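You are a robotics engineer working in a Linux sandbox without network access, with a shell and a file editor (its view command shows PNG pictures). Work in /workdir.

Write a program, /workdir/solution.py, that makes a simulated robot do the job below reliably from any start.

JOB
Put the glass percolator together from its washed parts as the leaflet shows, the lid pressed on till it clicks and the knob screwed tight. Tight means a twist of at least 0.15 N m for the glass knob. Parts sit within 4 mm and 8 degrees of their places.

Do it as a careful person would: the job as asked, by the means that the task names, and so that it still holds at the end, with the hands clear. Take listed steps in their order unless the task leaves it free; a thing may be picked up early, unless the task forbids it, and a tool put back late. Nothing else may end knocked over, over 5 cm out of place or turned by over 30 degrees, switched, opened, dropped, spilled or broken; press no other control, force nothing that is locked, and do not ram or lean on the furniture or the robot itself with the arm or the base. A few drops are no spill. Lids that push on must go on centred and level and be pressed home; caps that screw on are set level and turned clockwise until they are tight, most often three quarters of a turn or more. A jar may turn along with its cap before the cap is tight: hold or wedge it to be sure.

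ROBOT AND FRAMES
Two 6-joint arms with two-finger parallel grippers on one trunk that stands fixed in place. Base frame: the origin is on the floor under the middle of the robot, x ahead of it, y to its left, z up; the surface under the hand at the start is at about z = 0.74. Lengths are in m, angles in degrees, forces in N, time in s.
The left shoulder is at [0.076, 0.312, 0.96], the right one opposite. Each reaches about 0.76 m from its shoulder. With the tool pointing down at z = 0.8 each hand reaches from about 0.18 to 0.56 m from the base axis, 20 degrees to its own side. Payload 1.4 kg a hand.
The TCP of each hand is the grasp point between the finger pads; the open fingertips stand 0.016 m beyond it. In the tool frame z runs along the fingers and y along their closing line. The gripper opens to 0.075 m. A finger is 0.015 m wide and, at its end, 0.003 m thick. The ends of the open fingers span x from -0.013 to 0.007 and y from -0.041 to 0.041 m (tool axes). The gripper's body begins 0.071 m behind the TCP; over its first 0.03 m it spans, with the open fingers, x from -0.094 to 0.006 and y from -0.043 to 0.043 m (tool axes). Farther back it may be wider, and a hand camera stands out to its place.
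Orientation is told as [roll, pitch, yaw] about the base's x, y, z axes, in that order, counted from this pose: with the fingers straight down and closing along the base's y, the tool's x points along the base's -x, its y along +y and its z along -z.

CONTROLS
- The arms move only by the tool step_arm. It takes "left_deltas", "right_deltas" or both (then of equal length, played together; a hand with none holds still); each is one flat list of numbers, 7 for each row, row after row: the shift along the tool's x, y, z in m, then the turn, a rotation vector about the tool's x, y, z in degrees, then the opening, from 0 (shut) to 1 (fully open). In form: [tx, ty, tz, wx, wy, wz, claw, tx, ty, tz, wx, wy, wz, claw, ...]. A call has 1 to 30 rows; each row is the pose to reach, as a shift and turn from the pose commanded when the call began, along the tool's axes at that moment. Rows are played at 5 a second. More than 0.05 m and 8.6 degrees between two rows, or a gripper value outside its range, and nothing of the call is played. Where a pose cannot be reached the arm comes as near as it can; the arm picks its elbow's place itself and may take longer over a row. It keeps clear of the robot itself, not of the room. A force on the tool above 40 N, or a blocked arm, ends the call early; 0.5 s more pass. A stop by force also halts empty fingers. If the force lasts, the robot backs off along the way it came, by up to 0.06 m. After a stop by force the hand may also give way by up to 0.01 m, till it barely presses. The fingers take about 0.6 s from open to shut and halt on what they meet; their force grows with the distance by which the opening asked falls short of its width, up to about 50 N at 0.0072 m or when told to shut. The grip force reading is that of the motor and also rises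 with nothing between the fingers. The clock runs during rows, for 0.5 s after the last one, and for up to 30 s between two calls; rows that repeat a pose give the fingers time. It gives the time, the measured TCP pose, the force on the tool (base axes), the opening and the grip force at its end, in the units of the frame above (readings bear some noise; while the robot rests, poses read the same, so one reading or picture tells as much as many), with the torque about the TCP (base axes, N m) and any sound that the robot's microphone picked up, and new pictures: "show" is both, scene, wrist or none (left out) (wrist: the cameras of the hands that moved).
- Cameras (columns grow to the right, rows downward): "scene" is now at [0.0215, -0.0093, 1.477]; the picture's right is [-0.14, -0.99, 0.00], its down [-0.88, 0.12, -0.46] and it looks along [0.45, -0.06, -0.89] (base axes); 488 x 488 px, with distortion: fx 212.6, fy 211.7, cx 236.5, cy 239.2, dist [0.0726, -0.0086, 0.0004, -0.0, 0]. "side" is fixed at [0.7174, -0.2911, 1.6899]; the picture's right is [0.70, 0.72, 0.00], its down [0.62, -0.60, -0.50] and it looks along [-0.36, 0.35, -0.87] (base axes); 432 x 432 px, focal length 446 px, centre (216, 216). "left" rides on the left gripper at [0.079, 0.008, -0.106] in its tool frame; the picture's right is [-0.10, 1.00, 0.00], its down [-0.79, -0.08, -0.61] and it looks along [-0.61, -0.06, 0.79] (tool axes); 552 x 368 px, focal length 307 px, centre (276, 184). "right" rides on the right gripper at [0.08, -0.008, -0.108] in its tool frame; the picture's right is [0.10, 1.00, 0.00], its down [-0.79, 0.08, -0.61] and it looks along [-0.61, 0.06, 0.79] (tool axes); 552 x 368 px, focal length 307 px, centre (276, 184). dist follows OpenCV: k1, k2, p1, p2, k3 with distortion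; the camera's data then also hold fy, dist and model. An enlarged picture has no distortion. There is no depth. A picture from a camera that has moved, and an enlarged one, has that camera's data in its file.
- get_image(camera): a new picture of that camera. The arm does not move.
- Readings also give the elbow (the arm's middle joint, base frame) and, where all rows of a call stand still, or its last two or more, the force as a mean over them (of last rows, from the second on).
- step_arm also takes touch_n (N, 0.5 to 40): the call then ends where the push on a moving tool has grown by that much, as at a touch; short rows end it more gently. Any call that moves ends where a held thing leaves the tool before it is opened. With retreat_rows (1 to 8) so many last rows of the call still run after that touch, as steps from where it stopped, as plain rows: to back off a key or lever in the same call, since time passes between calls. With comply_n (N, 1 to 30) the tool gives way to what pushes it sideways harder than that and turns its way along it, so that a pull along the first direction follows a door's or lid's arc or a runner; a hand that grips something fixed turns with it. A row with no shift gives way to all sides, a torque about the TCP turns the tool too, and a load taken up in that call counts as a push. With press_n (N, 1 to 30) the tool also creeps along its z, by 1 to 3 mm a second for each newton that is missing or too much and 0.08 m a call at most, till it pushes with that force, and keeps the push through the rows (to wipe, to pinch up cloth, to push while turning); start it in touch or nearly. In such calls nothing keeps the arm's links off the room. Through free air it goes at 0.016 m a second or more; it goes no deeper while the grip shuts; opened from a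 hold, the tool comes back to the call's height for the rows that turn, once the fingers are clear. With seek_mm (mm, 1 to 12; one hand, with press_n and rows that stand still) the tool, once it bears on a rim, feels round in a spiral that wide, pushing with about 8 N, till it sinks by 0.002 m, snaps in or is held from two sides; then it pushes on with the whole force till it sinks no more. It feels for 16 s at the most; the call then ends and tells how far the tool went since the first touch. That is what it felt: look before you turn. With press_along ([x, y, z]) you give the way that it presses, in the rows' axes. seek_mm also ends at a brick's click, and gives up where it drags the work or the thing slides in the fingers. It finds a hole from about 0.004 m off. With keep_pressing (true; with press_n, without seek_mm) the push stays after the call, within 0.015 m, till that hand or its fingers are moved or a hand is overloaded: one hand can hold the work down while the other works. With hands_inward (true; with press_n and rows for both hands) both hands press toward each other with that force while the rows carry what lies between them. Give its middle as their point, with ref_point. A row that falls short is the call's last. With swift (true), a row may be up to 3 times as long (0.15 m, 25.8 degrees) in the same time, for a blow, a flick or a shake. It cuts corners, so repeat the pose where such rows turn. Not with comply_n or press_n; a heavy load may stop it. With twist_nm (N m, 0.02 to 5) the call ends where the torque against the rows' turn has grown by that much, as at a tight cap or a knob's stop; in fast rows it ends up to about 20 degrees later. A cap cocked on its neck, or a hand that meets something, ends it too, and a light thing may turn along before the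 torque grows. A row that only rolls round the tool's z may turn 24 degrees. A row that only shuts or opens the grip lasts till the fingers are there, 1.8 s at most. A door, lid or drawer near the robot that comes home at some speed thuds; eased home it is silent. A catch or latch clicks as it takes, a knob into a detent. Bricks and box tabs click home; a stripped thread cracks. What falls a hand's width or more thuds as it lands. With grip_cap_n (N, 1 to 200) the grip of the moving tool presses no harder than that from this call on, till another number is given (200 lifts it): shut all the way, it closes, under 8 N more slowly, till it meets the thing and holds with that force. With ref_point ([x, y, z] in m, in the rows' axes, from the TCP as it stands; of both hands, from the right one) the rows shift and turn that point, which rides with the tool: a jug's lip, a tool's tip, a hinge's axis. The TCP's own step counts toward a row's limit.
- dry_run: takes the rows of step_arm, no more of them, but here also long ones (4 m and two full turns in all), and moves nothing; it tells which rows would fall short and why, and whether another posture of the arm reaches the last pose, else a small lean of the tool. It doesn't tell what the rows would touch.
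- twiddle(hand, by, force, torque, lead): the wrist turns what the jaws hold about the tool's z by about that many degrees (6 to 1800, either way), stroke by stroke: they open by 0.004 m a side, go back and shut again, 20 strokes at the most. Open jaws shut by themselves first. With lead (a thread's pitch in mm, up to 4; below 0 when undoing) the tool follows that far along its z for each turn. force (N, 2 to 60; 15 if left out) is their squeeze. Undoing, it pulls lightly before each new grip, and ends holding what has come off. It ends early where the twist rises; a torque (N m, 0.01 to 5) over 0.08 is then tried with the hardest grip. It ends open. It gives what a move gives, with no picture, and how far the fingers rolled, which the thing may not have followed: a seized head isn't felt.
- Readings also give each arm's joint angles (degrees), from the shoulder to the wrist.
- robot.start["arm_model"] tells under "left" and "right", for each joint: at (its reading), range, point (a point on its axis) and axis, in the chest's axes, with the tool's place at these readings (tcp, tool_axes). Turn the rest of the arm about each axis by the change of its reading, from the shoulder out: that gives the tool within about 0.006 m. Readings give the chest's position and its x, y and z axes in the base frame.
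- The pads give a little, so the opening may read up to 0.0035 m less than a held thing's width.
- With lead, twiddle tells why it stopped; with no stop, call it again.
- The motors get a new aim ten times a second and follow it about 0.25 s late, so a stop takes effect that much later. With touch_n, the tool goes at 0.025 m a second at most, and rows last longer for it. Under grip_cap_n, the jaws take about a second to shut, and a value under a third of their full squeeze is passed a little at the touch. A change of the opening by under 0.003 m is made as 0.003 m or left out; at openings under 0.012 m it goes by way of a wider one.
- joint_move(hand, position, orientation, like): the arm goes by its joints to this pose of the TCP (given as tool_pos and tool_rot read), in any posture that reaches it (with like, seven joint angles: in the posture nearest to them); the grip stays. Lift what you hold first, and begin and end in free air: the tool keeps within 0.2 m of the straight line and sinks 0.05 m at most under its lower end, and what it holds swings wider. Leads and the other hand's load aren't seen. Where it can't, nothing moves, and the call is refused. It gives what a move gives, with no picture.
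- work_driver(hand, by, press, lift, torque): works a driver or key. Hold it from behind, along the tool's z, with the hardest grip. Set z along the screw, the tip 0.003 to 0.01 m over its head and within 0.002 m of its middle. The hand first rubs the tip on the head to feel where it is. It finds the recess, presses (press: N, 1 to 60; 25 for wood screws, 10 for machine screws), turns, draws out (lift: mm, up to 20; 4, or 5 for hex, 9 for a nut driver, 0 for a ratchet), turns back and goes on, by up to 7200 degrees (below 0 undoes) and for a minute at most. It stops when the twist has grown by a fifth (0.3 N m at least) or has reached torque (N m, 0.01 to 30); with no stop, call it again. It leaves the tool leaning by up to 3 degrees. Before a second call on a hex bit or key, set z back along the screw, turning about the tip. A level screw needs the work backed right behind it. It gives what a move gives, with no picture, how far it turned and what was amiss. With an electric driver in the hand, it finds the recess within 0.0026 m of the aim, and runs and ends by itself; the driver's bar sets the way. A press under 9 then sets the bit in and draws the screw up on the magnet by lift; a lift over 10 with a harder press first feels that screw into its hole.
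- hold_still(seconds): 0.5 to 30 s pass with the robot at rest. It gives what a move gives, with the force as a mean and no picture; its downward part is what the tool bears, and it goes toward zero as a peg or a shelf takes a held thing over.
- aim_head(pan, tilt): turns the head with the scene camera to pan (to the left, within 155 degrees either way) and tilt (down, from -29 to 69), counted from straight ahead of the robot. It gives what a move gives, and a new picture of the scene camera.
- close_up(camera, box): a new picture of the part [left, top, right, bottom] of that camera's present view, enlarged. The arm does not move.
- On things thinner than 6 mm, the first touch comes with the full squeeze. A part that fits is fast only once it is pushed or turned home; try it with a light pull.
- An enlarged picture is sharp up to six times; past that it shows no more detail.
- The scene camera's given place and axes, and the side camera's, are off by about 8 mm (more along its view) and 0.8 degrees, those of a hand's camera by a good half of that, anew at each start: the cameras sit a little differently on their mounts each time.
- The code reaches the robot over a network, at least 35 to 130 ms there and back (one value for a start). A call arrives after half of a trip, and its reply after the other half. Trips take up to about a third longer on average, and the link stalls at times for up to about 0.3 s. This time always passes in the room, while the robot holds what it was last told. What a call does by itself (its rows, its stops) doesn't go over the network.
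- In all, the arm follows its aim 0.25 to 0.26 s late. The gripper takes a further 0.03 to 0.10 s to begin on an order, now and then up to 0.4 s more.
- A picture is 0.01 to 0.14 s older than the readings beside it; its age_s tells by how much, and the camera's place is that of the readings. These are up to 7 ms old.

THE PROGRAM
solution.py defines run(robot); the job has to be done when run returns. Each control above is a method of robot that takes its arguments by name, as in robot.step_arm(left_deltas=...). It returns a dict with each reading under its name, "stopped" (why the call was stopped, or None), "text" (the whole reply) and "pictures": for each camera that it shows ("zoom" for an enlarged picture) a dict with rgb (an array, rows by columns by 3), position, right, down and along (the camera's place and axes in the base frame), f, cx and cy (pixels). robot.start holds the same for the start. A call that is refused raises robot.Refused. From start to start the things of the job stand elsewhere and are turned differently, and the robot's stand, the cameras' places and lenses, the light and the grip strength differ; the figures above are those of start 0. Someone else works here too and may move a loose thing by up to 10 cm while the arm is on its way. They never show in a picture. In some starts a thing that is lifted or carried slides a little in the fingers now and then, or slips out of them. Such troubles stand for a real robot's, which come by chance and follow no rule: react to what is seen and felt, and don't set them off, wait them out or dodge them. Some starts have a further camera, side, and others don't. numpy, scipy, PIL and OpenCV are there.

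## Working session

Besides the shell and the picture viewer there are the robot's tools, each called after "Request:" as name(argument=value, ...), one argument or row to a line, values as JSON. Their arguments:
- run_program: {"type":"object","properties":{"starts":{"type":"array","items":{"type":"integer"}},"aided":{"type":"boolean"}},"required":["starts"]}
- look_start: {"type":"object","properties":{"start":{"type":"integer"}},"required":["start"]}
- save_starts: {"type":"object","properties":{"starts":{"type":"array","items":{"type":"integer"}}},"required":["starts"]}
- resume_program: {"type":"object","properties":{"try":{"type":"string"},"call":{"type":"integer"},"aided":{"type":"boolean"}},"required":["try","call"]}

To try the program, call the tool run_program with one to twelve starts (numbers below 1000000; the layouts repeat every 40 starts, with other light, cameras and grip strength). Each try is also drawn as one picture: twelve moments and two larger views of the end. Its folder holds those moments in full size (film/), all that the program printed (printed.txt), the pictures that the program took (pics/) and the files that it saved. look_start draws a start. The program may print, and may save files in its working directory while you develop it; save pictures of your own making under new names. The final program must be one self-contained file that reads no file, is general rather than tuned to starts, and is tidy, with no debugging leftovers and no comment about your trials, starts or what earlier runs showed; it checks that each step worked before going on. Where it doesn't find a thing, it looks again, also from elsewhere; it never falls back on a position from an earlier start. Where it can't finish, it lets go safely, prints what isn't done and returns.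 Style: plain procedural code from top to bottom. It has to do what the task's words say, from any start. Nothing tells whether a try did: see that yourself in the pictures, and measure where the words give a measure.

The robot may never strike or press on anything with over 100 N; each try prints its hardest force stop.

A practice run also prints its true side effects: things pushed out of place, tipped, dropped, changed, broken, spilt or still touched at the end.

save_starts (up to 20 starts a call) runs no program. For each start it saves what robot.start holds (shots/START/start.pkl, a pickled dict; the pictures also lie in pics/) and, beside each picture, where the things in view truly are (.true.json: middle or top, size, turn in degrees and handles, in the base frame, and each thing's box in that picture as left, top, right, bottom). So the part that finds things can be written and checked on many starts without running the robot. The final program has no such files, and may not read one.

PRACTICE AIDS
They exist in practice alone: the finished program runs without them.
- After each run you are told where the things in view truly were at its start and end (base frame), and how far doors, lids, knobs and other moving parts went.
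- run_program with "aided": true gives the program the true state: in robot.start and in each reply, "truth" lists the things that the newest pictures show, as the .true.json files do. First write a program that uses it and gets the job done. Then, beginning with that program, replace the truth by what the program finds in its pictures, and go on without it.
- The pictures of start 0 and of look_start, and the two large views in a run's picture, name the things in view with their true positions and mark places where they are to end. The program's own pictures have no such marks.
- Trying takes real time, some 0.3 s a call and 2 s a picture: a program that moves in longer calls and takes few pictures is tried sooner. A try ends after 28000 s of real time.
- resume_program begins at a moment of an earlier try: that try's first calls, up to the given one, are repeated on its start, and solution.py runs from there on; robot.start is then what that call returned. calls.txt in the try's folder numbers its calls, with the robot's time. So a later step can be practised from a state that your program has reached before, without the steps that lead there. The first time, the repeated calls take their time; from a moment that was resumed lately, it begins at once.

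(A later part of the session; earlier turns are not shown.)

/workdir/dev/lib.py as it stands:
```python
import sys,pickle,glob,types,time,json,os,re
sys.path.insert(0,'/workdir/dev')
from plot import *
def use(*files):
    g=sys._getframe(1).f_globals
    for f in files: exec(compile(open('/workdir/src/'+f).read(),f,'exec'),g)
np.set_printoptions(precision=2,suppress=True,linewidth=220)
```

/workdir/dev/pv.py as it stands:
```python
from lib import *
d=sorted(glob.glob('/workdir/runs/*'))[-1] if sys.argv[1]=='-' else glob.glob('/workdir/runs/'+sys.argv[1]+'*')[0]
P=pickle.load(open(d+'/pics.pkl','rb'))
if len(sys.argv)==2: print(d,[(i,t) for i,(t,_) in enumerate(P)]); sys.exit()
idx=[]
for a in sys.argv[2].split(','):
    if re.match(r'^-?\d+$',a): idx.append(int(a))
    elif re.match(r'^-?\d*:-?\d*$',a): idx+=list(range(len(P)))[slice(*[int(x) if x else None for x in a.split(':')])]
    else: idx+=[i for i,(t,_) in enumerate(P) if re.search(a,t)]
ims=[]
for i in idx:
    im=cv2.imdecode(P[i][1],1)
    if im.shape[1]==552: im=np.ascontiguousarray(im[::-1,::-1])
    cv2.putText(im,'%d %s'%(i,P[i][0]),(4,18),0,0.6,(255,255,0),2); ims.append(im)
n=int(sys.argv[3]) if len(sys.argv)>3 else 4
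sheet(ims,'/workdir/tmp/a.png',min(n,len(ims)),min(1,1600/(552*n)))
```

Request:
run_program(
  starts=[3,4,8,12],
  aided=true,
)

```text
start 3: the program ran to its end; ended at 152 s after 92 calls; force stops 0; side effects: none; picture: runs/030_start3/film.png
truly, at the start (base frame, m): percolator pot middle [0.345, -0.108, 0.806], turned -61.0 degrees; pump stem middle [0.548, 0.309, 0.811], turned -114.0 degrees; basket spring middle [0.418, 0.291, 0.749], turned -108.0 degrees; brass collar middle [0.338, 0.378, 0.744], turned 102.0 degrees; coffee basket middle [0.504, -0.213, 0.758], turned -22.0 degrees; mesh filter middle [0.587, 0.078, 0.75], turned 167.0 degrees; spreader plate middle [0.269, 0.098, 0.748], turned -81.0 degrees; sealing ring middle [0.475, 0.118, 0.762], turned -59.0 degrees; pot lid middle [0.579, -0.358, 0.756], turned 129.0 degrees; glass knob middle [0.585, -0.21, 0.754], turned -136.0 degrees; draining board middle [0.449, 0.16, 0.75], turned -59.0 degrees
truly, at the end (base frame, m): percolator pot middle [0.345, -0.108, 0.806], turned -61.0 degrees; pump stem middle [0.548, 0.309, 0.811], turned -114.0 degrees; basket spring middle [0.418, 0.291, 0.749], turned -108.0 degrees; brass collar middle [0.338, 0.378, 0.744], turned 102.0 degrees; coffee basket middle [0.504, -0.213, 0.758], turned -22.0 degrees; mesh filter middle [0.587, 0.078, 0.75], turned 167.0 degrees; spreader plate middle [0.269, 0.098, 0.748], turned -81.0 degrees; sealing ring middle [0.475, 0.118, 0.762], turned -59.0 degrees; pot lid middle [0.579, -0.358, 0.756], turned 129.0 degrees; glass knob middle [0.585, -0.21, 0.754], turned -136.0 degrees; draining board middle [0.449, 0.16, 0.75], turned -59.0 degrees; leaflet middle [0.751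, -0.027, 0.873], turned -89.0 degrees
pump stem: the pump stem is not where it was
pump stem: the pump stem is not where it was
pump stem: the pump stem is not where it was
pump stem: the pump stem is not where it was
pump stem: the pump stem is not where it was
TROUBLE the pump stem could not be fitted

start 4: the program ran to its end; ended at 1482 s after 1120 calls; force stops 0; side effects: none; picture: runs/030_start4/film.png
truly, at the start (base frame, m): percolator pot middle [0.404, -0.108, 0.806], turned 115.0 degrees; pump stem middle [0.501, 0.248, 0.811], turned -145.0 degrees; basket spring middle [0.477, 0.184, 0.749], turned 28.0 degrees; brass collar middle [0.614, 0.113, 0.744], turned -98.0 degrees; coffee basket middle [0.461, -0.354, 0.758], turned -25.0 degrees; mesh filter middle [0.58, -0.495, 0.75], turned 136.0 degrees; spreader plate middle [0.544, 0.011, 0.748], turned 111.0 degrees; sealing ring middle [0.332, 0.061, 0.762], turned -88.0 degrees; pot lid middle [0.575, -0.229, 0.756], turned 69.0 degrees; glass knob middle [0.381, -0.474, 0.754], turned -82.0 degrees; draining board middle [0.33, 0.111, 0.75], turned -88.0 degrees
truly, at the end (base frame, m): percolator pot middle [0.398, -0.106, 0.806], turned 105.0 degrees; pump stem middle [0.401, -0.119, 0.815], turned 149.0 degrees; basket spring middle [0.4, -0.119, 0.811], turned -39.0 degrees; brass collar middle [0.4, -0.119, 0.824], turned -155.0 degrees; coffee basket middle [0.4, -0.119, 0.847], turned 0.0 degrees; mesh filter middle [0.399, -0.12, 0.841], turned 156.0 degrees; spreader plate middle [0.4, -0.119, 0.872], turned 81.0 degrees; sealing ring middle [0.401, -0.118, 0.885], turned -110.0 degrees; pot lid middle [0.402, -0.118, 0.881], turned 73.0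 degrees; glass knob middle [0.402, -0.118, 0.901], turned -49.0 degrees
pump stem: the pot is not where it was
pump stem: the pot is not where it was
pump stem: the pump stem is not where it was
basket spring: the basket spring is not in the fingers
glass knob: the glass knob is not where it was
glass knob: the glass knob cannot be lined up
glass knob: the glass knob does not go on
DONE 1833s [('stem', 4, 0), ('spring', 62, 0), ('collar', 80, 0), ('basket', 89, 0), ('filter', 91, 0), ('plate', 125, 0), ('lid', 125, 0), ('ring', 143, 0), ('knob', 147, 0)]

start 8: the program ran to its end; ended at 949 s after 614 calls; force stops 0; side effects: none; picture: runs/030_start8/film.png
truly, at the start (base frame, m): percolator pot middle [0.405, -0.186, 0.806], turned 128.0 degrees; pump stem middle [0.368, -0.015, 0.811], turned 109.0 degrees; basket spring middle [0.346, 0.291, 0.749], turned 111.0 degrees; brass collar middle [0.539, 0.216, 0.744], turned 89.0 degrees; coffee basket middle [0.422, -0.355, 0.758], turned -87.0 degrees; mesh filter middle [0.259, -0.147, 0.75], turned 49.0 degrees; spreader plate middle [0.478, 0.212, 0.748], turned 159.0 degrees; sealing ring middle [0.355, 0.074, 0.762], turned -84.0 degrees; pot lid middle [0.23, -0.345, 0.756], turned -6.0 degrees; glass knob middle [0.335, -0.522, 0.754], turned 118.0 degrees; draining board middle [0.35, 0.124, 0.75], turned -84.0 degrees
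truly, at the end (base frame, m): percolator pot middle [0.405, -0.209, 0.806], turned 154.0 degrees; pump stem middle [0.416, -0.215, 0.815], turned 109.0 degrees; brass collar middle [0.415, -0.215, 0.824], turned 12.0 degrees; coffee basket middle [0.415, -0.215, 0.847], turned -73.0 degrees; mesh filter middle [0.415, -0.215, 0.841], turned -57.0 degrees; spreader plate middle [0.416, -0.215, 0.872], turned 113.0 degrees; sealing ring middle [0.355, 0.074, 0.762], turned -84.0 degrees; pot lid middle [0.227, -0.361, 0.756], turned -4.0 degrees; glass knob middle [0.335, -0.522, 0.754], turned 118.0 degrees
brass collar: the pot is not where it was
brass collar: the left arm stopped: stopped in row 15 (left hand): the held thing left the tool; the commanded pose is now the measured one
spreader plate: the pot is not where it was
spreader plate: the pot is not where it was
pot lid: the left arm stopped: out of reach
pot lid: the left arm stopped: out of reach
pot lid: the left arm stopped: out of reach
pot lid: the left arm stopped: out of reach
pot lid: the right arm stopped: out of reach
TROUBLE the pot lid could not be fitted

start 12: the program ran to its end; ended at 538 s after 391 calls; force stops 0; side effects: none; picture: runs/030_start12/film.png
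truly, at the start (base frame, m): percolator pot middle [0.505, -0.167, 0.806], turned -35.0 degrees; pump stem middle [0.323, -0.146, 0.811], turned 176.0 degrees; basket spring middle [0.472, 0.078, 0.749], turned 113.0 degrees; brass collar middle [0.593, 0.09, 0.744], turned -58.0 degrees; coffee basket middle [0.33, -0.239, 0.758], turned 148.0 degrees; mesh filter middle [0.538, -0.347, 0.75], turned 85.0 degrees; spreader plate middle [0.384, -0.02, 0.748], turned 124.0 degrees; sealing ring middle [0.33, 0.104, 0.762], turned -74.0 degrees; pot lid middle [0.309, -0.403, 0.756], turned -59.0 degrees; glass knob middle [0.428, -0.44, 0.754], turned 17.0 degrees; draining board middle [0.317, 0.152, 0.75], turned -74.0 degrees
truly, at the end (base frame, m): percolator pot middle [0.505, -0.167, 0.806], turned -35.0 degrees; pump stem middle [0.495, -0.158, 0.815], turned 167.0 degrees; basket spring middle [0.495, -0.158, 0.811], turned 29.0 degrees; brass collar middle [0.569, 0.084, 0.75], turned -65.0 degrees; coffee basket middle [0.33, -0.239, 0.758], turned 148.0 degrees; mesh filter middle [0.538, -0.347, 0.75], turned 85.0 degrees; spreader plate middle [0.384, -0.02, 0.748], turned 124.0 degrees; sealing ring middle [0.33, 0.104, 0.762], turned -74.0 degrees; pot lid middle [0.309, -0.403, 0.756], turned -59.0 degrees; glass knob middle [0.428, -0.44, 0.754], turned 17.0 degrees
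pump stem: the pump stem is not where it was
pump stem: the pump stem is not where it was
basket spring: the right arm stopped: out of reach
basket spring: the basket spring is not in the fingers
basket spring: the basket spring is not in the fingers
brass collar: the left arm stopped: stopped in row 5 (left hand): the held thing left the tool; the commanded pose is now the measured one
brass collar: the brass collar is nowhere to be seen
brass collar: the brass collar is nowhere to be seen
brass collar: the brass collar is nowhere to be seen
brass collar: the brass collar is nowhere to be seen
TROUBLE the brass collar could not be fitted
```

```bash
cd /workdir; head -12 runs/030_start3/log.txt | cut -c1-250; echo; grep -v "stacked\|  line " runs/030_start4/log.txt | head -70 | cut -c1-220; python3 dev/pv.py 030_start3 0:4 4
```

```text
mount 0.88
mount 0.9
survey {'pot': [8.0, 13.0, 0.0], 'stem': [23.0, 23.0, 0.0], 'spring': [19.0, 26.0, 0.0], 'collar': [17.0, 28.0, 0.0], 'basket': [8.0, 10.0, 0.0], 'filter': [18.0, 15.0, 0.0], 'plate': [10.0, 19.0, 0.0], 'lid': [7.0, 9.0, 0.0], 'ring': [17.0, 17.0, 0.
STATE 20 pump stem
  20 route stem cost=0.01 left=1.0 yaw=3.54 pitch=-22.0 goal=0.0
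   look pump stem s0.14 d [  3.96 -20.03 -26.34] tilt [ 3.13 -0.83]
PRINT 23 pump stem: the pump stem is not where it was
  24 trouble stem  true-pot [208.72 406.68] z 0 tilt 0 F [ 0. -0.  0.]
survey {'pot': [8.0, 13.0, 0.0], 'stem': [23.0, 23.0, 0.0], 'spring': [19.0, 26.0, 0.0], 'collar': [17.0, 28.0, 0.0], 'basket': [8.0, 10.0, 0.0], 'filter': [18.0, 15.0, 0.0], 'plate': [10.0, 19.0, 0.0], 'lid': [6.0, 9.0, 0.0], 'ring': [17.0, 17.0, 0.
  38 route stem cost=0.01 left=1.0 yaw=3.54 pitch=-22.0 goal=0.0
   look pump stem s0.12 d [ -2.74 -19.8  -14.45] tilt [2.81 0.76]
PRINT 41 pump stem: the pump stem is not where it was

mount 0.9
mount 0.9
survey {'pot': [5.0, -0.0, 0.0], 'stem': [9.0, 3.0, 0.0], 'spring': [15.0, 5.0, 0.0], 'collar': [11.0, 1.0, 0.0], 'basket': [4.0, -1.0, 0.0], 'filter': [7.0, -3.0, 0.0], 'plate': [9.0, 1.0, 0.0], 'lid': [8.0, -1.0, 0.0],
STATE 20 pump stem
  20 route stem cost=1.06 left=1.0 yaw=-6.23 pitch=-34.0 goal=0.0
   look pump stem s0.67 d [-1.48 -8.8  10.01] tilt [-5.59  1.31]
   look pump stem s0.63 d [ 2.3  -1.01 -2.12] tilt [-0.38  0.18]
   look pump stem s0.67 d [-0.12  0.34 -0.32] tilt [-0.23  0.24]
   look pump stem s0.22 d [-2.18  0.33 -1.28] tilt [1.39 0.03]
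   look pump stem s0.62 d [  0.15  -0.04 -15.3 ] tilt [-0.38  0.24]
  36 picked stem grasp=[ 63.34  -0.39 108.4 ] open=6.9 pitch=-33.04 roll=0.2 true-pot [ 90.01 366.69] z 42 tilt 0 | bel [ 93.16 368.45  43.92] F [ 1. -0. -1.]
   look pump stem s0.51 d [-0.21  0.41  0.22] tilt [ 0.82 -1.13]
   look percolator pot s0.81 d [ 2.25 -4.3   5.19] tilt [-0.05  0.04]
   look pump stem s0.59 d [ 0.04 -0.04 -0.03] tilt [ 0.82 -1.04]
   look percolator pot s0.72 d [ 0.63 -0.93  2.38] tilt [ 0.68 -1.03]
  42 line stem step=[ 0.06 -0.33 -0.94] miss=[0.46 4.03] q=[51.61 45.53 38.21 60.66 90.3   2.6 ]
   look pump stem s0.57 d [ 0.08 -0.04 -0.07] tilt [-0.05  0.04]
   look percolator pot s0.35 d [-2.95  2.69 -0.27] tilt [-0.42  1.54]
PRINT 51 pump stem: the pot is not where it was
  52 trouble stem  true-pot [ 3.01 -3.31] z 131 tilt 1 | bel [  1.16  -1.51 132.3 ] F [ 2. -3.  1.]
   look pump stem s0.56 d [-0.04 -0.01  0.06] tilt [ 1.58 -1.93]
survey {'pot': [4.0, -0.0, 0.0], 'spring': [16.0, 5.0, 0.0], 'collar': [11.0, 1.0, 0.0], 'basket': [4.0, -1.0, 0.0], 'filter': [7.0, -3.0, 0.0], 'plate': [9.0, 1.0, 0.0], 'lid': [8.0, -1.0, 0.0], 'ring': [6.0, 2.0, 0.0],
   look pump stem s0.52 d [ 0.53 -0.6  -8.49] tilt [0.06 0.43]
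   look percolator pot s0.68 d [ 3.83 -5.64  6.85] tilt [-0.3   0.16]
   look pump stem s0.63 d [ 0.02 -0.02  0.06] tilt [-0.3   0.42]
   look percolator pot s0.05 d [ 1.26 -0.77 -7.74] tilt [0.06 0.04]
PRINT 74 pump stem: the pot is not where it was
  75 trouble stem  true-pot [ 2.01 -1.31] z 147 tilt 2 | bel [ -0.18   1.24 142.34] F [-1.  1. -1.]
   look pump stem s0.58 d [ 0.03 -0.08 -0.1 ] tilt [ 1.2 -1.4]
survey {'pot': [4.0, -0.0, 0.0], 'spring': [15.0, 4.0, 0.0], 'collar': [11.0, 1.0, 0.0], 'basket': [4.0, -1.0, 0.0], 'filter': [7.0, -3.0, 0.0], 'plate': [9.0, 1.0, 0.0], 'lid': [8.0, -1.0, 0.0], 'ring': [6.0, 2.0, 0.0],
   look pump stem s0.66 d [ 2.61 -1.66 -2.19] tilt [-1.71  1.06]
  94 down stem  true-pot [ 15.01 171.69] z 0 tilt 2 | bel [ 18.32 175.34  -2.05] F [ 0. -1.  3.]
   look pump stem s0.62 d [-2.46 -1.19  0.35] tilt [-0.85  0.94]
  97 route stem cost=0.0 left=0.0 yaw=44.01 pitch=-22.0 goal=0.0
   look pump stem s0.15 d [ 2.38 -9.18 -8.11] tilt [0.7  0.67]
PRINT 102 pump stem: the pump stem is not where it was
  103 trouble stem  true-pot [ 17.01 170.69] z 0 tilt 0 F [-1. -1. -1.]
survey {'pot': [5.0, -0.0, 0.0], 'stem': [6.0, 1.0, 0.0], 'spring': [16.0, 5.0, 0.0], 'collar': [11.0, 1.0, 0.0], 'basket': [4.0, -1.0, 0.0], 'filter': [7.0, -3.0, 0.0], 'plate': [9.0, 1.0, 0.0], 'lid': [8.0, -1.0, 0.0],
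  118 route stem cost=0.0 left=0.0 yaw=43.47 pitch=-22.0 goal=0.0
   look pump stem s0.37 d [-5.75 -4.72 -4.4 ] tilt [-0.6  -1.88]
   look pump stem s0.65 d [1.36 1.86 1.65] tilt [1.67 1.32]
   look pump stem s0.59 d [-0.48  1.1   0.45] tilt [1.69 1.33]
   look pump stem s0.55 d [-0.21  0.35 -0.41] tilt [2.34 1.57]
  135 picked stem grasp=[ 37.53  -0.08 106.42] open=6.8 pitch=-24.26 roll=0.06 true-pot [ 16.01 169.69] z 55 tilt 1 | bel [ 14.53 171.67  58.08] F [-1.  1.  0.]
   look pump stem s0.62 d [ 0.44  0.41 -0.48] tilt [ 0.52 -0.05]
   look percolator pot s0.65 d [-3.07  7.32 -2.78] tilt [1.79 1.76]
   look pump stem s0.60 d [ 0.03 -0.05  0.02] tilt [ 0.58 -0.22]
   look percolator pot s0.59 d [-2.54 -4.79  2.34] tilt [1.19 0.16]
  141 line stem step=[-0.82  0.02 -0.01] miss=[6.13 0.03] q=[26.89 10.88 92.61 52.12 88.8   1.7 ]
   look pump stem s0.62 d [ 0.12  0.05 -0.06] tilt [ 1.  -0.1]
   look percolator pot s0.60 d [-0.42  0.76 -0.08] tilt [1.5  0.53]
  144 line stem step=[ 0.09 -0.23 -0.4 ] miss=[0.68 1.72] q=[26.09 10.84 93.02 52.15 88.8   1.8 ]
  147 entered stem ok=1.0 true-pot [-5.99 -5.31] z 128 tilt 1 | bel [ -4.92  -2.95 127.38] F [1. 0. 1.]
  149 lowered stem  true-pot [-2.99  0.69] z 6 tilt 2 | bel [1.75 3.66 6.05] F [ 0. -1. -0.]
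  152 released stem  true-pot [ 2.01 -1.31] z 4 tilt 0 F [-0. -0. -0.]
   look percolator pot s0.62 d [ 1.68  1.11 -0.45] tilt [1.36 0.33]
STATE 154 basket spring
  154 route spring cost=0.57 left=1.0 yaw=-14.36 pitch=-28.0 goal=0.0
   look basket spring s0.47 d [-9.7   1.67 -0.45] tilt [-0.33 -0.25]
   look basket spring s0.47 d [ 0.52 -0.63 -0.57] tilt [-0.06 -0.46]
   look basket spring s0.57 d [ 0.14 -0.45  0.88] tilt [-0.18  0.2 ]
PRINT 212 basket spring: the basket spring is not in the fingers
  213 trouble spring  true-pot [ 68.01 302.69] z 0 tilt 0 | bel [ 66.29 310.75  32.23] F [1. 0. 0.]
survey {'pot': [4.0, -0.0, 0.0], 'spring': [16.0, 5.0, 0.0], 'collar': [11.0, 1.0, 0.0], 'basket': [4.0, -1.0, 0.0], 'filter': [7.0, -3.0, 0.0], 'plate': [9.0, 1.0, 0.0], 'lid': [8.0, -1.0, 0.0], 'ring': [6.0, 2.0, 0.0],
  227 route spring cost=0.57 left=1.0 yaw=-14.36 pitch=-28.0 goal=0.0
   look basket spring s0.41 d [-6.74  0.45 -3.38] tilt [-1.14 -0.92]
   look basket spring s0.47 d [-1.66  1.05  2.14] tilt [-0.12  0.01]
   look basket spring s0.48 d [-0.05 -0.32 -0.21] tilt [-0.36 -0.02]
   look basket spring s0.55 d [-0.11  0.01 -0.07] tilt [-1.47  0.17]
  241 picked spring grasp=[ 3.44  0.02 20.01] open=12.6 pitch=-27.03 roll=-0.2 true-pot [ 71.01 302.69] z 49 tilt 1 | bel [ 73.56 309.67  47.89] F [ 0. -0. -0.]
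```

View /workdir/tmp/a.png

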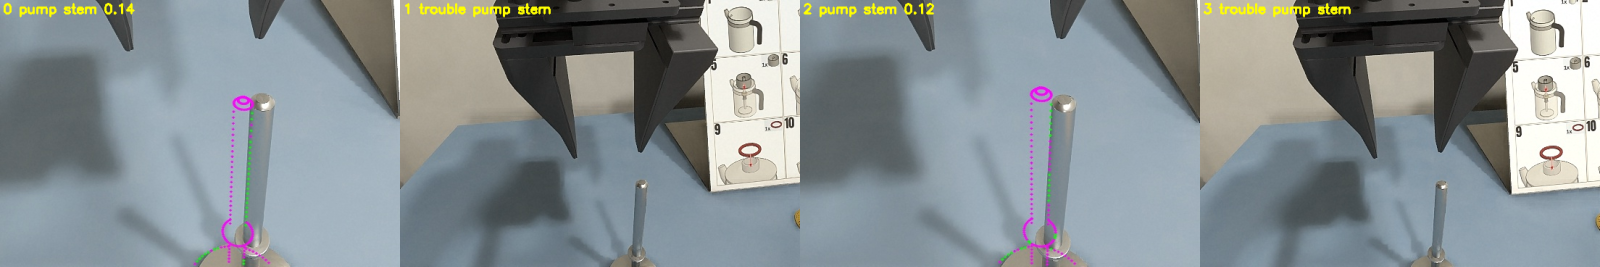

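```bash
cd /workdir; f(){ grep -v "stacked\|  line \|   look\|^survey\|STATE" $1 | cut -c1-200 | sed 's/true-pot/tp/; s/  */ /g'; }; f runs/030_start4/log.txt | sed -n '18,200p' | grep -v "entered\|twist"; grep twist runs/030_start4/log.txt | tail -22 | cut -c1-200 | sed 's/true-pot.*z \([0-9]\)/z \1/; s/  */ /g'
```

```text
 149 lowered stem tp [-2.99 0.69] z 6 tilt 2 | bel [1.75 3.66 6.05] F [ 0. -1. -0.]
 152 released stem tp [ 2.01 -1.31] z 4 tilt 0 F [-0. -0. -0.]
 154 route spring cost=0.57 left=1.0 yaw=-14.36 pitch=-28.0 goal=0.0
PRINT 212 basket spring: the basket spring is not in the fingers
 213 trouble spring tp [ 68.01 302.69] z 0 tilt 0 | bel [ 66.29 310.75 32.23] F [1. 0. 0.]
 227 route spring cost=0.57 left=1.0 yaw=-14.36 pitch=-28.0 goal=0.0
 241 picked spring grasp=[ 3.44 0.02 20.01] open=12.6 pitch=-27.03 roll=-0.2 tp [ 71.01 302.69] z 49 tilt 1 | bel [ 73.56 309.67 47.89] F [ 0. -0. -0.]
 249 line spring step=[ 0.25 0.3 -0.3 ] miss=[1.86 1.27] q=[ 50.27 46.47 55.06 48.17 83.18 -11.5 ]
 261 line spring step=[-0.02 0.24 -0.26] miss=[0.13 1.1 ] q=[ 50.53 46.39 55.43 47.94 83.29 -11.4 ]
 267 line spring step=[-0.02 0.16 -0.16] miss=[0.18 0.67] q=[ 50.52 46.42 55.56 47.74 83.29 -11.5 ]
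 271 line spring step=[-0.01 0.13 -0.06] miss=[0.1 0.25] q=[ 50.52 46.33 55.68 47.62 83.29 -11.5 ]
 277 lowered spring tp [ 0.01 -1.31] z 84 tilt 1 | bel [ 1.44 -1.23 83.24] F [ 1. -1. 1.]
 280 released spring tp [ 0.01 -1.31] z 62 tilt 0 F [ 2. -1. 1.]
 282 route collar cost=0.56 left=1.0 yaw=-18.2 pitch=-28.0 goal=0.0
 300 picked collar grasp=[ 1.75 -0.05 18.74] open=18.7 pitch=-27.47 roll=-0.07 tp [208.01 229.69] z 50 tilt 1 | bel [214.1 228.56 50.66] F [ 2. -1. -0.]
 307 line collar step=[ 0.36 0.65 -0.45] miss=[2.72 1.92] q=[ 50.46 44.51 58.69 45.59 83.61 -10.8 ]
 314 line collar step=[-0.09 0.68 0.08] miss=[0.7 0.35] q=[ 50.82 44.56 58.58 45.1 83.69 -10.8 ]
 318 line collar step=[-0.03 0.64 -0.04] miss=[0.19 0.19] q=[ 50.74 44.57 58.69 45.11 83.69 -10.8 ]
 325 lowered collar tp [-0.99 -2.31] z 86 tilt 0 | bel [-1.09 -0.96 86.14] F [-1. 2. -2.]
 328 released collar tp [-0.99 -2.31] z 80 tilt 0 F [-2. 2. -2.]
 331 route basket cost=0.02 left=0.0 yaw=-7.71 pitch=-22.0 goal=0.0
 351 picked basket grasp=[10.82 0.17 38.79] open=11.7 pitch=-22.42 roll=-0.22 tp [ 52.01 -234.31] z 46 tilt 0 | bel [ 53.61 -236.09 48.64] F [-1. 0. 0.]
 358 line basket step=[0.04 1.01 0.34] miss=[0.27 1.47] q=[26.48 16.55 96.68 45.41 88.41 -1.1 ]
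 364 line basket step=[0.04 1.02 0.06] miss=[0.33 0.28] q=[26.48 16.59 96.59 45.79 88.51 -1.2 ]
 369 lowered basket tp [-0.99 -1.31] z 89 tilt 0 | bel [-0.03 -0.75 88.83] F [-1. -0. -0.]
 372 released basket tp [-0.99 -1.31] z 89 tilt 0 F [ 1. 1. -0.]
 375 route filter cost=0.32 left=0.0 yaw=-20.63 pitch=-22.0 goal=0.0
 400 picked filter grasp=[ 4.9 0.08 24.57] open=19.9 pitch=-21.71 roll=0.01 tp [ 168.01 -374.31] z 39 tilt 0 | bel [ 169.97 -372.76 40.65] F [-0. 0. -1.]
 407 line filter step=[ 0.29 0.36 -0.33] miss=[2.14 1.42] q=[27.22 18.08 98.97 43.28 94.89 15.6 ]
 419 line filter step=[-0.33 0.41 0.15] miss=[2.47 0.63] q=[27.58 18.02 98.99 42.88 94.81 15.5 ]
 426 line filter step=[0.13 0.45 0.03] miss=[0.95 0.12] q=[27.25 18. 98.97 42.97 94.88 15.51]
 430 line filter step=[0.02 0.46 0.05] miss=[0.16 0.21] q=[27.35 17.98 98.97 42.98 94.82 15.5 ]
 435 lowered filter tp [-1.99 -1.31] z 95 tilt 3 | bel [-0.68 -0.45 96.74] F [ 0. 0. -0.]
 438 released filter tp [-1.99 -1.31] z 91 tilt 0 F [0. 0. 1.]
 441 route plate cost=0.48 left=1.0 yaw=-30.29 pitch=-28.0 goal=0.0
 460 picked plate grasp=[ 5.43 0.06 19. ] open=16.9 pitch=-28.24 roll=0.02 tp [134.01 128.69] z 48 tilt 0 | bel [134.96 132.61 47.86] F [ 1. -0. 0.]
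 467 line plate step=[ 0.13 0.62 -0.13] miss=[0.99 0.55] q=[52.21 44.19 58.87 44.57 91.5 3.6 ]
 471 line plate step=[-0.07 0.62 0.09] miss=[0.51 0.37] q=[52.37 44.18 58.9 44.41 91.51 3.7 ]
 477 lowered plate tp [-2.99 -2.31] z 125 tilt 1 | bel [ -1.76 -0.98 125.3 ] F [-1. -0. -0.]
 480 released plate tp [-0.99 -1.31] z 125 tilt 0 F [ 0. 2. -0.]
 483 route lid cost=0.01 left=0.0 yaw=7.6 pitch=-22.0 goal=0.0
 498 picked lid grasp=[ 8. 0.02 35.07] open=29.0 pitch=-22.09 roll=0.03 tp [ 167.01 -109.31] z 46 tilt 0 | bel [ 169.57 -110.42 47.72] F [-1. -0. -1.]
 504 line lid step=[-0.02 1.2 -0.08] miss=[0.16 0.36] q=[26.51 16.41 97.75 44.54 89.2 1.6 ]
 509 lowered lid tp [ 0.01 -0.31] z 128 tilt 0 | bel [ 0.82 0.01 128.45] F [-0. 1. 0.]
 !! 513 None ['heard: snap']
 515 pressed lid force=17.0 tp [ 1.39 -0.14] z 125 tilt 0 | bel [ 0.3 -1.59 125.49] F [-1. -0. 1.]
 518 released lid tp [ 1.39 -0.14] z 125 tilt 0 F [ 1. -0. 1.]
 519 route ring cost=0.38 left=0.0 yaw=22.61 pitch=-22.0 goal=0.0
 534 picked ring grasp=[-1.01 17.17 13.87] open=5.0 pitch=-20.32 roll=-2.34 tp [-72.61 182.86] z 66 tilt 3 | bel [-71.63 183.78 67.96] F [ 0. -1. 0.]
 540 line ring step=[ 0.07 0.85 -0.02] miss=[0.51 0.1 ] q=[26.85 18.77 96.39 45.81 95.52 0.29]
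 544 lowered ring tp [ 1.39 -1.14] z 158 tilt 4 | bel [ 0.3 -0.89 159.22] F [ 0. -0. 0.]
 547 released ring tp [ 1.39 -1.14] z 143 tilt 17 F [-1. -1. -0.]
 550 ring ring flat=0.12 caught=0.84 height=151.22 tp [ 1.39 -1.14] z 143 tilt 17 F [-1. -1. -0.]
 562 ring ring flat=0.68 caught=0.25 height=143.13 tp [ 1.39 -0.14] z 143 tilt 0 F [ 1. 0. -0.]
 562 route knob cost=0.0 left=0.0 yaw=-28.31 pitch=-22.0 goal=0.0
PRINT 564 glass knob: the glass knob is not where it was
 565 trouble knob tp [ -90.61 -307.14] z 0 tilt 0 F [ 0. 0. -1.] yaws [-79.0, 88.0, 113.0]
 578 route knob cost=0.0 left=0.0 yaw=-26.05 pitch=-22.0 goal=0.0
 603 picked knob grasp=[ 3.61 -0.28 21.41] open=37.1 pitch=-23.2 roll=1.73 tp [ -88.61 -305.14] z 49 tilt 1 | bel [ -90.03 -304.38 47.91] F [-1. 0. -1.] yaws [-80.0, 88.0, 113.0]
 609 line knob step=[-0.58 1.68 -1.09] miss=[4.33 4.67] q=[26.69 15.36 99.22 43.94 88.6 2.1 ]
 617 line knob step=[ 0.01 0.53 -2.51] miss=[ 0.05 10.8 ] q=[ 26.14 14.88 101.67 42.79 88.48 2.11]
 629 line knob step=[-0.24 0.62 -3.69] miss=[ 1.82 15.88] q=[ 26.35 12.8 104.94 40.34 88.48 2.11]
 641 line knob step=[-0.12 0.89 -4.79] miss=[ 0.86 20.61] q=[ 26.21 9.86 109.3 36.63 88.49 2.1 ]
 653 line knob step=[ 0.02 0.89 -4.47] miss=[ 0.16 19.22] q=[ 26.05 7.55 113.13 31.86 88.38 2.01]
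 657 line knob step=[ 0. 0.92 -0.83] miss=[0.02 3.56] q=[ 26.11 7.07 113.92 27.33 88.4 2.1 ]
 668 line knob step=[-0.15 1.64 -3.99] miss=[ 1.14 17.14] q=[ 26.11 4.43 117.23 26.51 88.3 2.1 ]
 676 line knob step=[ 0.09 2.73 -2.39] miss=[ 0.65 10.29] q=[ 25.99 2.16 119.26 22.49 88.31 2.1 ]
PRINT 678 glass knob: the glass knob cannot be lined up
 679 trouble knob tp [-3.61 -3.14] z 169 tilt 18 | bel [ -0.19 0.27 176.91] F [ 3. 0. -1.] yaws [-28.0, 88.0, 113.0]
 697 down knob tp [ -99.61 -359.14] z 0 tilt 0 | bel [-101.02 -358.39 -0.8 ] F [-2. 1. 4.] yaws [-90.0, 88.0, 113.0]
 700 route knob cost=0.01 left=0.0 yaw=-35.4 pitch=-22.0 goal=0.0
 713 picked knob grasp=[ 3.09 -0.16 20.5 ] open=37.0 pitch=-22.6 roll=1.0 tp [ -97.61 -357.14] z 47 tilt 0 | bel [ -98.39 -356.46 45.94] F [ 1. -0. -1.] yaws [-89.0, 88.0, 113.0]
 719 line knob step=[-0.46 1.42 -1.73] miss=[3.48 7.45] q=[26.91 17.49 96.31 47.31 89.29 2.6 ]
 731 line knob step=[-0.14 0.72 -0.17] miss=[1.04 0.71] q=[26.56 17.33 97.16 45.5 89.22 2.6 ]
 743 line knob step=[-0.1 0.5 -1.02] miss=[0.77 4.38] q=[26.52 17.25 98. 45.03 89.19 2.6 ]
 746 line knob step=[-0.03 0.51 -0.24] miss=[0.24 1.04] q=[26.46 17.22 98.04 44.03 89.22 2.59]
 758 line knob step=[-0.15 0.3 -0.54] miss=[1.09 2.34] q=[26.51 17.09 98.61 43.82 89.2 2.6 ]
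 770 line knob step=[-0.01 0.05 -0.74] miss=[0.08 3.17] q=[26.45 16.92 99.22 43.36 89.18 2.51]
 782 line knob step=[-0.12 -0.09 -0.4 ] miss=[0.89 1.71] q=[26.55 16.81 99.64 42.53 89.18 2.51]
 794 line knob step=[-0.07 -0.19 -0.27] miss=[0.53 1.18] q=[ 26.53 16.64 100.03 42.06 89.19 2.5 ]
PRINT 802 glass knob: the glass knob does not go on
 803 trouble knob tp [-0.61 -0.14] z 154 tilt 2 | bel [ -0.76 0.31 154.72] F [ 1. -0. 0.] yaws [-24.0, 88.0, 113.0]
 824 line knob step=[-0.4 1.19 -0.56] miss=[2.98 2.42] q=[26.59 18.49 95.01 47.62 88.9 3.1 ]
 836 line knob step=[-0.19 1.22 -0.14] miss=[1.42 0.6 ] q=[26.36 18.38 95.11 47.03 88.82 3.2 ]
 842 line knob step=[-0.04 0.96 0.52] miss=[0.32 2.23] q=[26.2 18.33 95.19 46.93 88.8 3.2 ]
 846 line knob step=[-0.03 1.22 -0.59] miss=[0.22 2.55] q=[26.18 18.28 95.21 47.52 88.81 3.2 ]
 858 line knob step=[-0.13 1. 0.39] miss=[1. 1.66] q=[26.27 18.24 95.31 46.89 88.81 3.2 ]
 863 line knob step=[ 0.03 1.25 -0.53] miss=[0.26 2.29] q=[26.15 18.25 95.34 47.31 88.78 3.2 ]
 868 line knob step=[-0.06 1.27 -0.08] miss=[0.42 0.35] q=[26.22 18.19 95.36 46.77 88.79 3.1 ]
 875 lowered knob tp [ 0.39 -1.14] z 153 tilt 0 | bel [ -0.29 0.46 151.93] F [0. 0. 0.] yaws [-25.0, 88.0, 113.0]
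 878 released knob tp [ 0.39 -1.14] z 153 tilt 0 F [ 1. -0. -0.] yaws [-25.0, 88.0, 113.0]
 879 stroke knob left=0.0 pitch=-10.0 first=87.24 last=-32.76
 1117 tight knob tp [ 0.95 -0.6 ] z 147 tilt 0 F [-0. -0. 0.] yaws [-49.0, 73.0, 105.0]
PRINT 1120 DONE 1833s [('stem', 4, 0), ('spring', 62, 0), ('collar', 80, 0), ('basket', 89, 0), ('filter', 91, 0), ('plate', 125, 0), ('lid', 125, 0), ('ring', 143, 0), ('knob', 147, 0)]
left err [ 0.56 0.5 -0.02 4.32 0.05 -0.98 0.42 -0.74 25.15 6.54 -5.08] kick [0.88 2.35 1. 1.63 1.15 0.92 0.69 2.42 1. 1.28 1.15 0.92]
right err [ 0.11 0.34 0.1 -1.57 -0.08 -3.08 -0.12 -0.36 -3.56 0.68 0.43] kick [1.14 0.9 1. 0.88 1.15 0.92 0.22 2.29 1. 1.29 1.15 0.92]
 902 twist knob by=12.0 torque=0.09 extra=0.03 force=16.0 z 152 tilt 1 F [-3. -4. 14.] yaws [-145.0, 88.0, 113.0]
 926 twist knob by=12.0 torque=0.06 extra=-0.0 force=16.0 z 151 tilt 1 F [-2. -3. 14.] yaws [95.0, 87.0, 112.0]
 952 twist knob by=12.0 torque=0.09 extra=0.03 force=16.0 z 151 tilt 1 F [-2. -2. 14.] yaws [-25.0, 87.0, 112.0]
 975 twist knob by=12.0 torque=0.1 extra=0.04 force=16.0 z 150 tilt 2 F [-3. -3. 16.] yaws [-145.0, 86.0, 111.0]
 1004 twist knob by=12.0 torque=0.06 extra=-0.0 force=16.0 z 150 tilt 1 F [-3. -3. 16.] yaws [95.0, 85.0, 110.0]
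 1028 twist knob by=12.0 torque=0.05 extra=-0.01 force=16.0 z 149 tilt 1 F [-4. -3. 15.] yaws [-24.0, 84.0, 109.0]
 1048 twist knob by=12.0 torque=0.1 extra=0.04 force=16.0 z 148 tilt 1 F [-3. -3. 15.] yaws [-144.0, 83.0, 108.0]
 1070 twist knob by=12.0 torque=0.07 extra=0.0 force=16.0 z 148 tilt 2 F [-3. -3. 15.] yaws [95.0, 82.0, 107.0]
 1093 twist knob by=12.0 torque=0.06 extra=-0.0 force=16.0 z 147 tilt 1 F [-2. -3. 15.] yaws [-24.0, 81.0, 106.0]
 1104 twist knob by=120.0 torque=0.22 extra=0.15 force=16.0 z 147 tilt 0 F [ 4. -0. 16.] yaws [-35.0, 80.0, 106.0]
 1107 twist knob by=108.0 torque=0.26 extra=0.2 force=33.0 z 147 tilt 0 F [ 1. -1. 31.] yaws [-40.0, 79.0, 105.0]
 1109 twist knob by=102.0 torque=0.28 extra=0.22 force=33.0 z 147 tilt 0 F [ 1. -2. 30.] yaws [-45.0, 76.0, 105.0]
 1111 twist knob by=96.0 torque=0.31 extra=0.25 force=33.0 z 147 tilt 0 F [-1. -2. 31.] yaws [-49.0, 73.0, 105.0]
```

```bash
cd /workdir; f(){ grep -v "stacked\|  line \|   look\|^survey\|STATE" $1 | cut -c1-200 | sed 's/true-pot/tp/; s/  */ /g'; }; f runs/030_start8/log.txt | grep -v "entered\|lowered"; echo; f runs/030_start12/log.txt | grep -v "entered\|lowered"
```

```text
mount 0.86
mount 0.9
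 21 route stem cost=0.0 left=0.0 yaw=44.32 pitch=-22.0 goal=0.0
 34 picked stem grasp=[ 36.21 0.19 104.44] open=6.8 pitch=-21.37 roll=-0.09 tp [-45.26 179.3 ] z 59 tilt 1 | bel [-42.54 175.48 61.32] F [-0. -1. -1.]
 40 line stem step=[-0.1 1.64 -0.42] miss=[0.75 1.83] q=[17.99 7.4 93.33 54.43 91.51 -3.2 ]
 48 released stem tp [-1.26 -0.7 ] z 4 tilt 0 F [ 0. -1. 0.]
 50 route spring cost=1.73 left=0.0 yaw=64.37 pitch=-40.0 goal=0.0
 84 picked spring grasp=[ 8.06 -0.03 18.85] open=12.8 pitch=-39.17 roll=0.87 tp [-62.26 491.3 ] z 60 tilt 1 | bel [-62.04 494.01 60.31] F [-1. -1. 0.]
 92 line spring step=[-0.04 1.06 -0.28] miss=[0.3 1.2] q=[ 17.98 -4.99 131.21 10.11 91.31 -3.2 ]
 98 line spring step=[-0.1 1.05 0.11] miss=[0.73 0.46] q=[ 17.97 -5. 131.19 9.79 91.31 -3.2 ]
 110 line spring step=[-0.06 1.11 0.21] miss=[0.44 0.92] q=[ 18. -5. 131.13 9.82 91.3 -3.2 ]
 119 line spring step=[-0.08 1.15 -0.07] miss=[0.59 0.3 ] q=[ 17.93 -5.05 131.08 10.1 91.29 -3.2 ]
 127 released spring tp [-0.26 -0.7 ] z 62 tilt 0 F [ 0. 0. -1.]
 129 route collar cost=1.39 left=1.0 yaw=6.18 pitch=-34.0 goal=0.0
 149 picked collar grasp=[ 1.72 0.07 18.81] open=19.0 pitch=-33.21 roll=-0.03 tp [126.74 411.3 ] z 44 tilt 0 | bel [127.82 407.07 45.25] F [ 0. -0. 0.]
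PRINT 153 brass collar: the pot is not where it was
 MOVED 154 percolator pot [0.405, -0.186, 0.806] [0.405, -0.209, 0.806] 128.0 154.0 0
 154 trouble collar tp [-51.61 68.17] z 21 tilt 8 | bel [-49.48 40.14 32.31] F [0. 0. 0.]
 !! 170 stopped in row 15 (left hand): the held thing left the tool; the commanded pose is now the measured one ['heard: thud']
PRINT 170 brass collar: the left arm stopped: stopped in row 15 (left hand): the held thing left the tool; the commanded pose is now the measured one
 171 trouble collar tp [-148.69 665.99] z 0 tilt 180 | bel [-98.05 600.45 112.92] F [1. 0. 2.]
 184 route collar cost=2.15 left=1.0 yaw=97.64 pitch=-40.0 goal=0.0
 197 picked collar grasp=[ 2.52 0.12 20.09] open=18.5 pitch=-38.97 roll=-0.54 tp [-147.69 666.99] z 45 tilt 180 | bel [-144.12 661.62 43.89] F [ 2. 0. -0.]
 205 line collar step=[-0.06 1.24 -0.09] miss=[0.43 0.4 ] q=[55.13 57.24 39.9 41.67 89.39 2.9 ]
 213 released collar tp [-0.69 -0.01] z 80 tilt 180 F [-2. 5. -2.]
 216 route basket cost=0.03 left=0.0 yaw=-5.37 pitch=-22.0 goal=0.0
 230 picked basket grasp=[ 9.97 0.04 39.5 ] open=11.7 pitch=-22.14 roll=-0.09 tp [ 5.31 -140.01] z 45 tilt 0 | bel [ 6.6 -136.45 44.82] F [-0. 0. -1.]
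 237 line basket step=[-0.2 1.11 -0.36] miss=[1.48 1.54] q=[ 15.3 6.83 107.63 40.01 91.5 -3.3 ]
 248 line basket step=[-0.12 1.15 0.08] miss=[0.89 0.33] q=[ 15.1 6.81 107.61 39.6 91.4 -3.4 ]
 253 line basket step=[0.06 1.13 0.06] miss=[0.45 0.28] q=[ 15. 6.76 107.62 39.65 91.4 -3.4 ]
 261 released basket tp [-1.69 -1.01] z 89 tilt 0 F [ 0. -0. 0.]
 264 route filter cost=0.78 left=0.0 yaw=85.55 pitch=-22.0 goal=0.0
 277 picked filter grasp=[ 3.27 0.07 22.47] open=19.6 pitch=-22.63 roll=-0.13 tp [-154.69 67.99] z 47 tilt 0 | bel [-154.45 69.21 46.4 ] F [-0. -1. -0.]
 285 line filter step=[-0.3 1.25 -0.46] miss=[2.27 1.99] q=[ 17.76 8.45 108.59 40.12 103.47 27.2 ]
 290 line filter step=[-0.05 1.28 0.02] miss=[0.39 0.07] q=[ 17.46 8.45 108.58 39.61 103.42 27.09]
 299 released filter tp [-0.69 -1.01] z 91 tilt 0 F [-1. 0. -1.]
 302 route plate cost=1.58 left=1.0 yaw=-10.57 pitch=-40.0 goal=0.0
 329 picked plate grasp=[ 7.28 0.18 19.89] open=16.8 pitch=-40.2 roll=-0.31 tp [ 64.31 425.99] z 43 tilt 0 | bel [ 67.6 422.55 42.33] F [ 2. -1. -1.]
PRINT 336 spreader plate: the pot is not where it was
 MOVED 337 percolator pot [0.405, -0.209, 0.806] [0.402, -0.211, 0.808] 155.0 155.0 3
 337 trouble plate tp [ 9.31 11.99] z 143 tilt 2 | bel [ 4.33 6.75 142.95] F [ 5. -3. 1.]
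 MOVED 353 percolator pot [0.402, -0.211, 0.808] [0.405, -0.209, 0.806] 155.0 154.0 0
PRINT 361 spreader plate: the pot is not where it was
 362 trouble plate tp [-7.61 -8.83] z 174 tilt 3 | bel [ -8.13 -7.35 167.42] F [-1. 3. -1.]
 383 down plate tp [ 56.39 314.17] z 0 tilt 0 | bel [ 60.06 307.93 -2.71] F [-2. 1. 4.]
 386 route plate cost=0.02 left=0.0 yaw=45.01 pitch=-22.0 goal=0.0
 438 picked plate grasp=[ 1.94 0.11 19.33] open=17.0 pitch=-23.27 roll=-0.21 tp [ 55.39 313.17] z 42 tilt 2 | bel [ 61.23 309.64 42.71] F [ 0. -0. 0.]
 445 line plate step=[ 0.47 1.06 -0.28] miss=[3.51 1.19] q=[ 14.68 6.37 113.76 32.38 91.71 -4.4 ]
 454 line plate step=[-0.12 1.09 0.14] miss=[0.91 0.62] q=[ 15.15 6.39 113.72 32.02 91.82 -4.51]
 466 line plate step=[0.09 1.15 0.11] miss=[0.67 0.48] q=[ 14.96 6.37 113.7 32.12 91.82 -4.5 ]
 477 line plate step=[0.04 1.19 0.11] miss=[0.28 0.48] q=[ 15.06 6.37 113.61 32.23 91.92 -4.51]
 485 released plate tp [ 0.39 -0.83] z 125 tilt 0 F [ 0. -0. 0.]
 488 route lid cost=3.44 left=1.0 yaw=-89.71 pitch=-46.0 goal=[ 0.31 -0.06 0.74 -55.24 -46. ]
PRINT 535 pot lid: the left arm stopped: out of reach
 536 trouble lid tp [-185.61 -130.83] z 0 tilt 0 F [-0. -2. 0.]
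 551 route lid cost=3.5 left=1.0 yaw=-89.86 pitch=-46.0 goal=[ 0.31 -0.06 0.74 -55.24 -46. ]
PRINT 556 pot lid: the left arm stopped: out of reach
 557 trouble lid tp [-185.61 -130.83] z 0 tilt 0 F [ 2. -6. -1.]
 571 route lid cost=3.54 left=1.0 yaw=-89.89 pitch=-46.0 goal=[ 0.31 -0.06 0.74 -55.24 -46. ]
PRINT 576 pot lid: the left arm stopped: out of reach
 577 trouble lid tp [-185.61 -130.83] z 0 tilt 0 F [ 0. -1. 0.]
 591 route lid cost=3.56 left=1.0 yaw=-89.89 pitch=-46.0 goal=[ 0.31 -0.06 0.74 -55.24 -46. ]
PRINT 596 pot lid: the left arm stopped: out of reach
 597 trouble lid tp [-188.61 -146.83] z 0 tilt 0 F [ 2. -3. 0.]
 611 route lid cost=3.91 left=0.0 yaw=-73.4 pitch=10.0 goal=[ 0.34 -0.33 0.74 -6.14 10. ]
PRINT 614 pot lid: the right arm stopped: out of reach
PRINT 614 TROUBLE the pot lid could not be fitted
left err [-0.1 0.49 0.37 0.27 -1.9 -3.12 0.49 -1.35 1.24 17.07 -2.92] kick [0.69 3.52 1. 1.24 1.15 0.92 0.87 0.93 1.25 0.52 1.15 0.92]
right err [-0.84 0.61 0.05 3.71 -2.56 2.15 -0.29 -1.11 10.7 12.84 -6.13] kick [0.37 2.93 1. 1.4 1.15 0.92 0.86 3.07 1. 2.26 1.15 0.92]

mount 0.9
mount 0.89
 20 route stem cost=0.01 left=0.0 yaw=30.58 pitch=-22.0 goal=0.0
PRINT 23 pump stem: the pump stem is not where it was
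 24 trouble stem tp [-172.33 14.23] z 0 tilt 0 F [1. 1. 1.]
 38 route stem cost=0.01 left=0.0 yaw=30.58 pitch=-22.0 goal=0.0
PRINT 41 pump stem: the pump stem is not where it was
 42 trouble stem tp [-172.33 14.23] z 0 tilt 0 F [ 0. 0. -1.]
 55 route stem cost=0.01 left=0.0 yaw=30.58 pitch=-22.0 goal=0.0
 74 picked stem grasp=[ 36.12 1.15 105.27] open=7.1 pitch=-23.5 roll=-0.55 tp [-172.33 14.23] z 60 tilt 1 | bel [-169.79 9.44 60.71] F [ 0. 0. -2.]
 80 line stem step=[1.08 0.69 0.03] miss=[8.08 0.14] q=[16.56 30.59 63.12 65.03 89.21 1.2 ]
 88 line stem step=[-0.08 0.74 0. ] miss=[0.62 0.01] q=[17.6 30.48 63.17 65.08 89.4 1.3 ]
 98 released stem tp [0.67 2.23] z 4 tilt 0 F [0. 1. 1.]
 100 route spring cost=0.44 left=0.0 yaw=42.18 pitch=-22.0 goal=0.0
PRINT 101 basket spring: the right arm stopped: out of reach
 102 trouble spring tp [-23.33 238.23] z 0 tilt 0 F [-2. -1. -0.]
 116 route spring cost=0.44 left=0.0 yaw=42.18 pitch=-22.0 goal=0.0
PRINT 187 basket spring: the basket spring is not in the fingers
 188 trouble spring tp [ -2.33 246.23] z 0 tilt 0 | bel [-25.72 241.54 33.27] F [-0. -1. 1.]
 202 route spring cost=0.99 left=0.0 yaw=41.4 pitch=-28.0 goal=0.0
PRINT 246 basket spring: the basket spring is not in the fingers
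 247 trouble spring tp [-11.33 237.23] z 0 tilt 0 | bel [ -7.52 239.16 25.85] F [-2. -2. -1.]
 261 route spring cost=0.55 left=0.0 yaw=41.31 pitch=-22.0 goal=0.0
 294 picked spring grasp=[ 2.16 -0.03 19.8 ] open=13.0 pitch=-21.67 roll=-0.17 tp [-13.33 237.23] z 45 tilt 1 | bel [ -9.33 237.72 45.64] F [2. 1. 0.]
 301 line spring step=[-0.12 0.78 -0.25] miss=[0.9 1.08] q=[ 19.16 36.88 70.96 58.97 103.98 46.31]
 306 line spring step=[0.15 0.8 0.09] miss=[1.11 0.39] q=[ 19.05 36.91 70.88 58.67 103.98 46.21]
 309 line spring step=[-0.02 0.82 -0.04] miss=[0.16 0.18] q=[ 19.21 36.91 70.92 58.81 103.99 46.2 ]
 318 released spring tp [-0.33 2.23] z 62 tilt 0 F [-1. -0. -0.]
 320 route collar cost=2.03 left=1.0 yaw=-20.52 pitch=-28.0 goal=[ 0.52 0.03 0.74 -30.41 -28. ]
 !! 343 stopped in row 5 (left hand): the held thing left the tool; the commanded pose is now the measured one []
PRINT 343 brass collar: the left arm stopped: stopped in row 5 (left hand): the held thing left the tool; the commanded pose is now the measured one
 344 trouble collar tp [ 73.67 244.23] z -4 tilt 90 | bel [ 96.28 244.91 48.64] F [ 1. -0. -1.]
PRINT 358 brass collar: the brass collar is nowhere to be seen
 359 trouble collar tp [ 73.67 244.23] z -4 tilt 90 F [-0. -2. 0.]
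PRINT 369 brass collar: the brass collar is nowhere to be seen
 370 trouble collar tp [ 73.67 244.23] z -4 tilt 90 F [-0. -2. 0.]
PRINT 380 brass collar: the brass collar is nowhere to be seen
 381 trouble collar tp [ 73.67 244.23] z -4 tilt 90 F [-0. -2. 0.]
PRINT 391 brass collar: the brass collar is nowhere to be seen
PRINT 391 TROUBLE the brass collar could not be fitted
left err [-0.32 0.01 0.02 -0.1 -0.56 0.81 -0.03 -0.95 1.67 6.17 -8.35] kick [0.84 1.6 1. 1.35 1.15 0.92 0.52 1.6 1. 2.86 1.15 0.92]
right err [ 0.06 0.29 -0.04 -1.97 1.41 -3. -0.3 -0.85 0.92 14.89 -3.73] kick [0.93 2.91 1. 1.69 1.15 0.92 0.53 3.52 1. 1.5 1.15 0.92]
```

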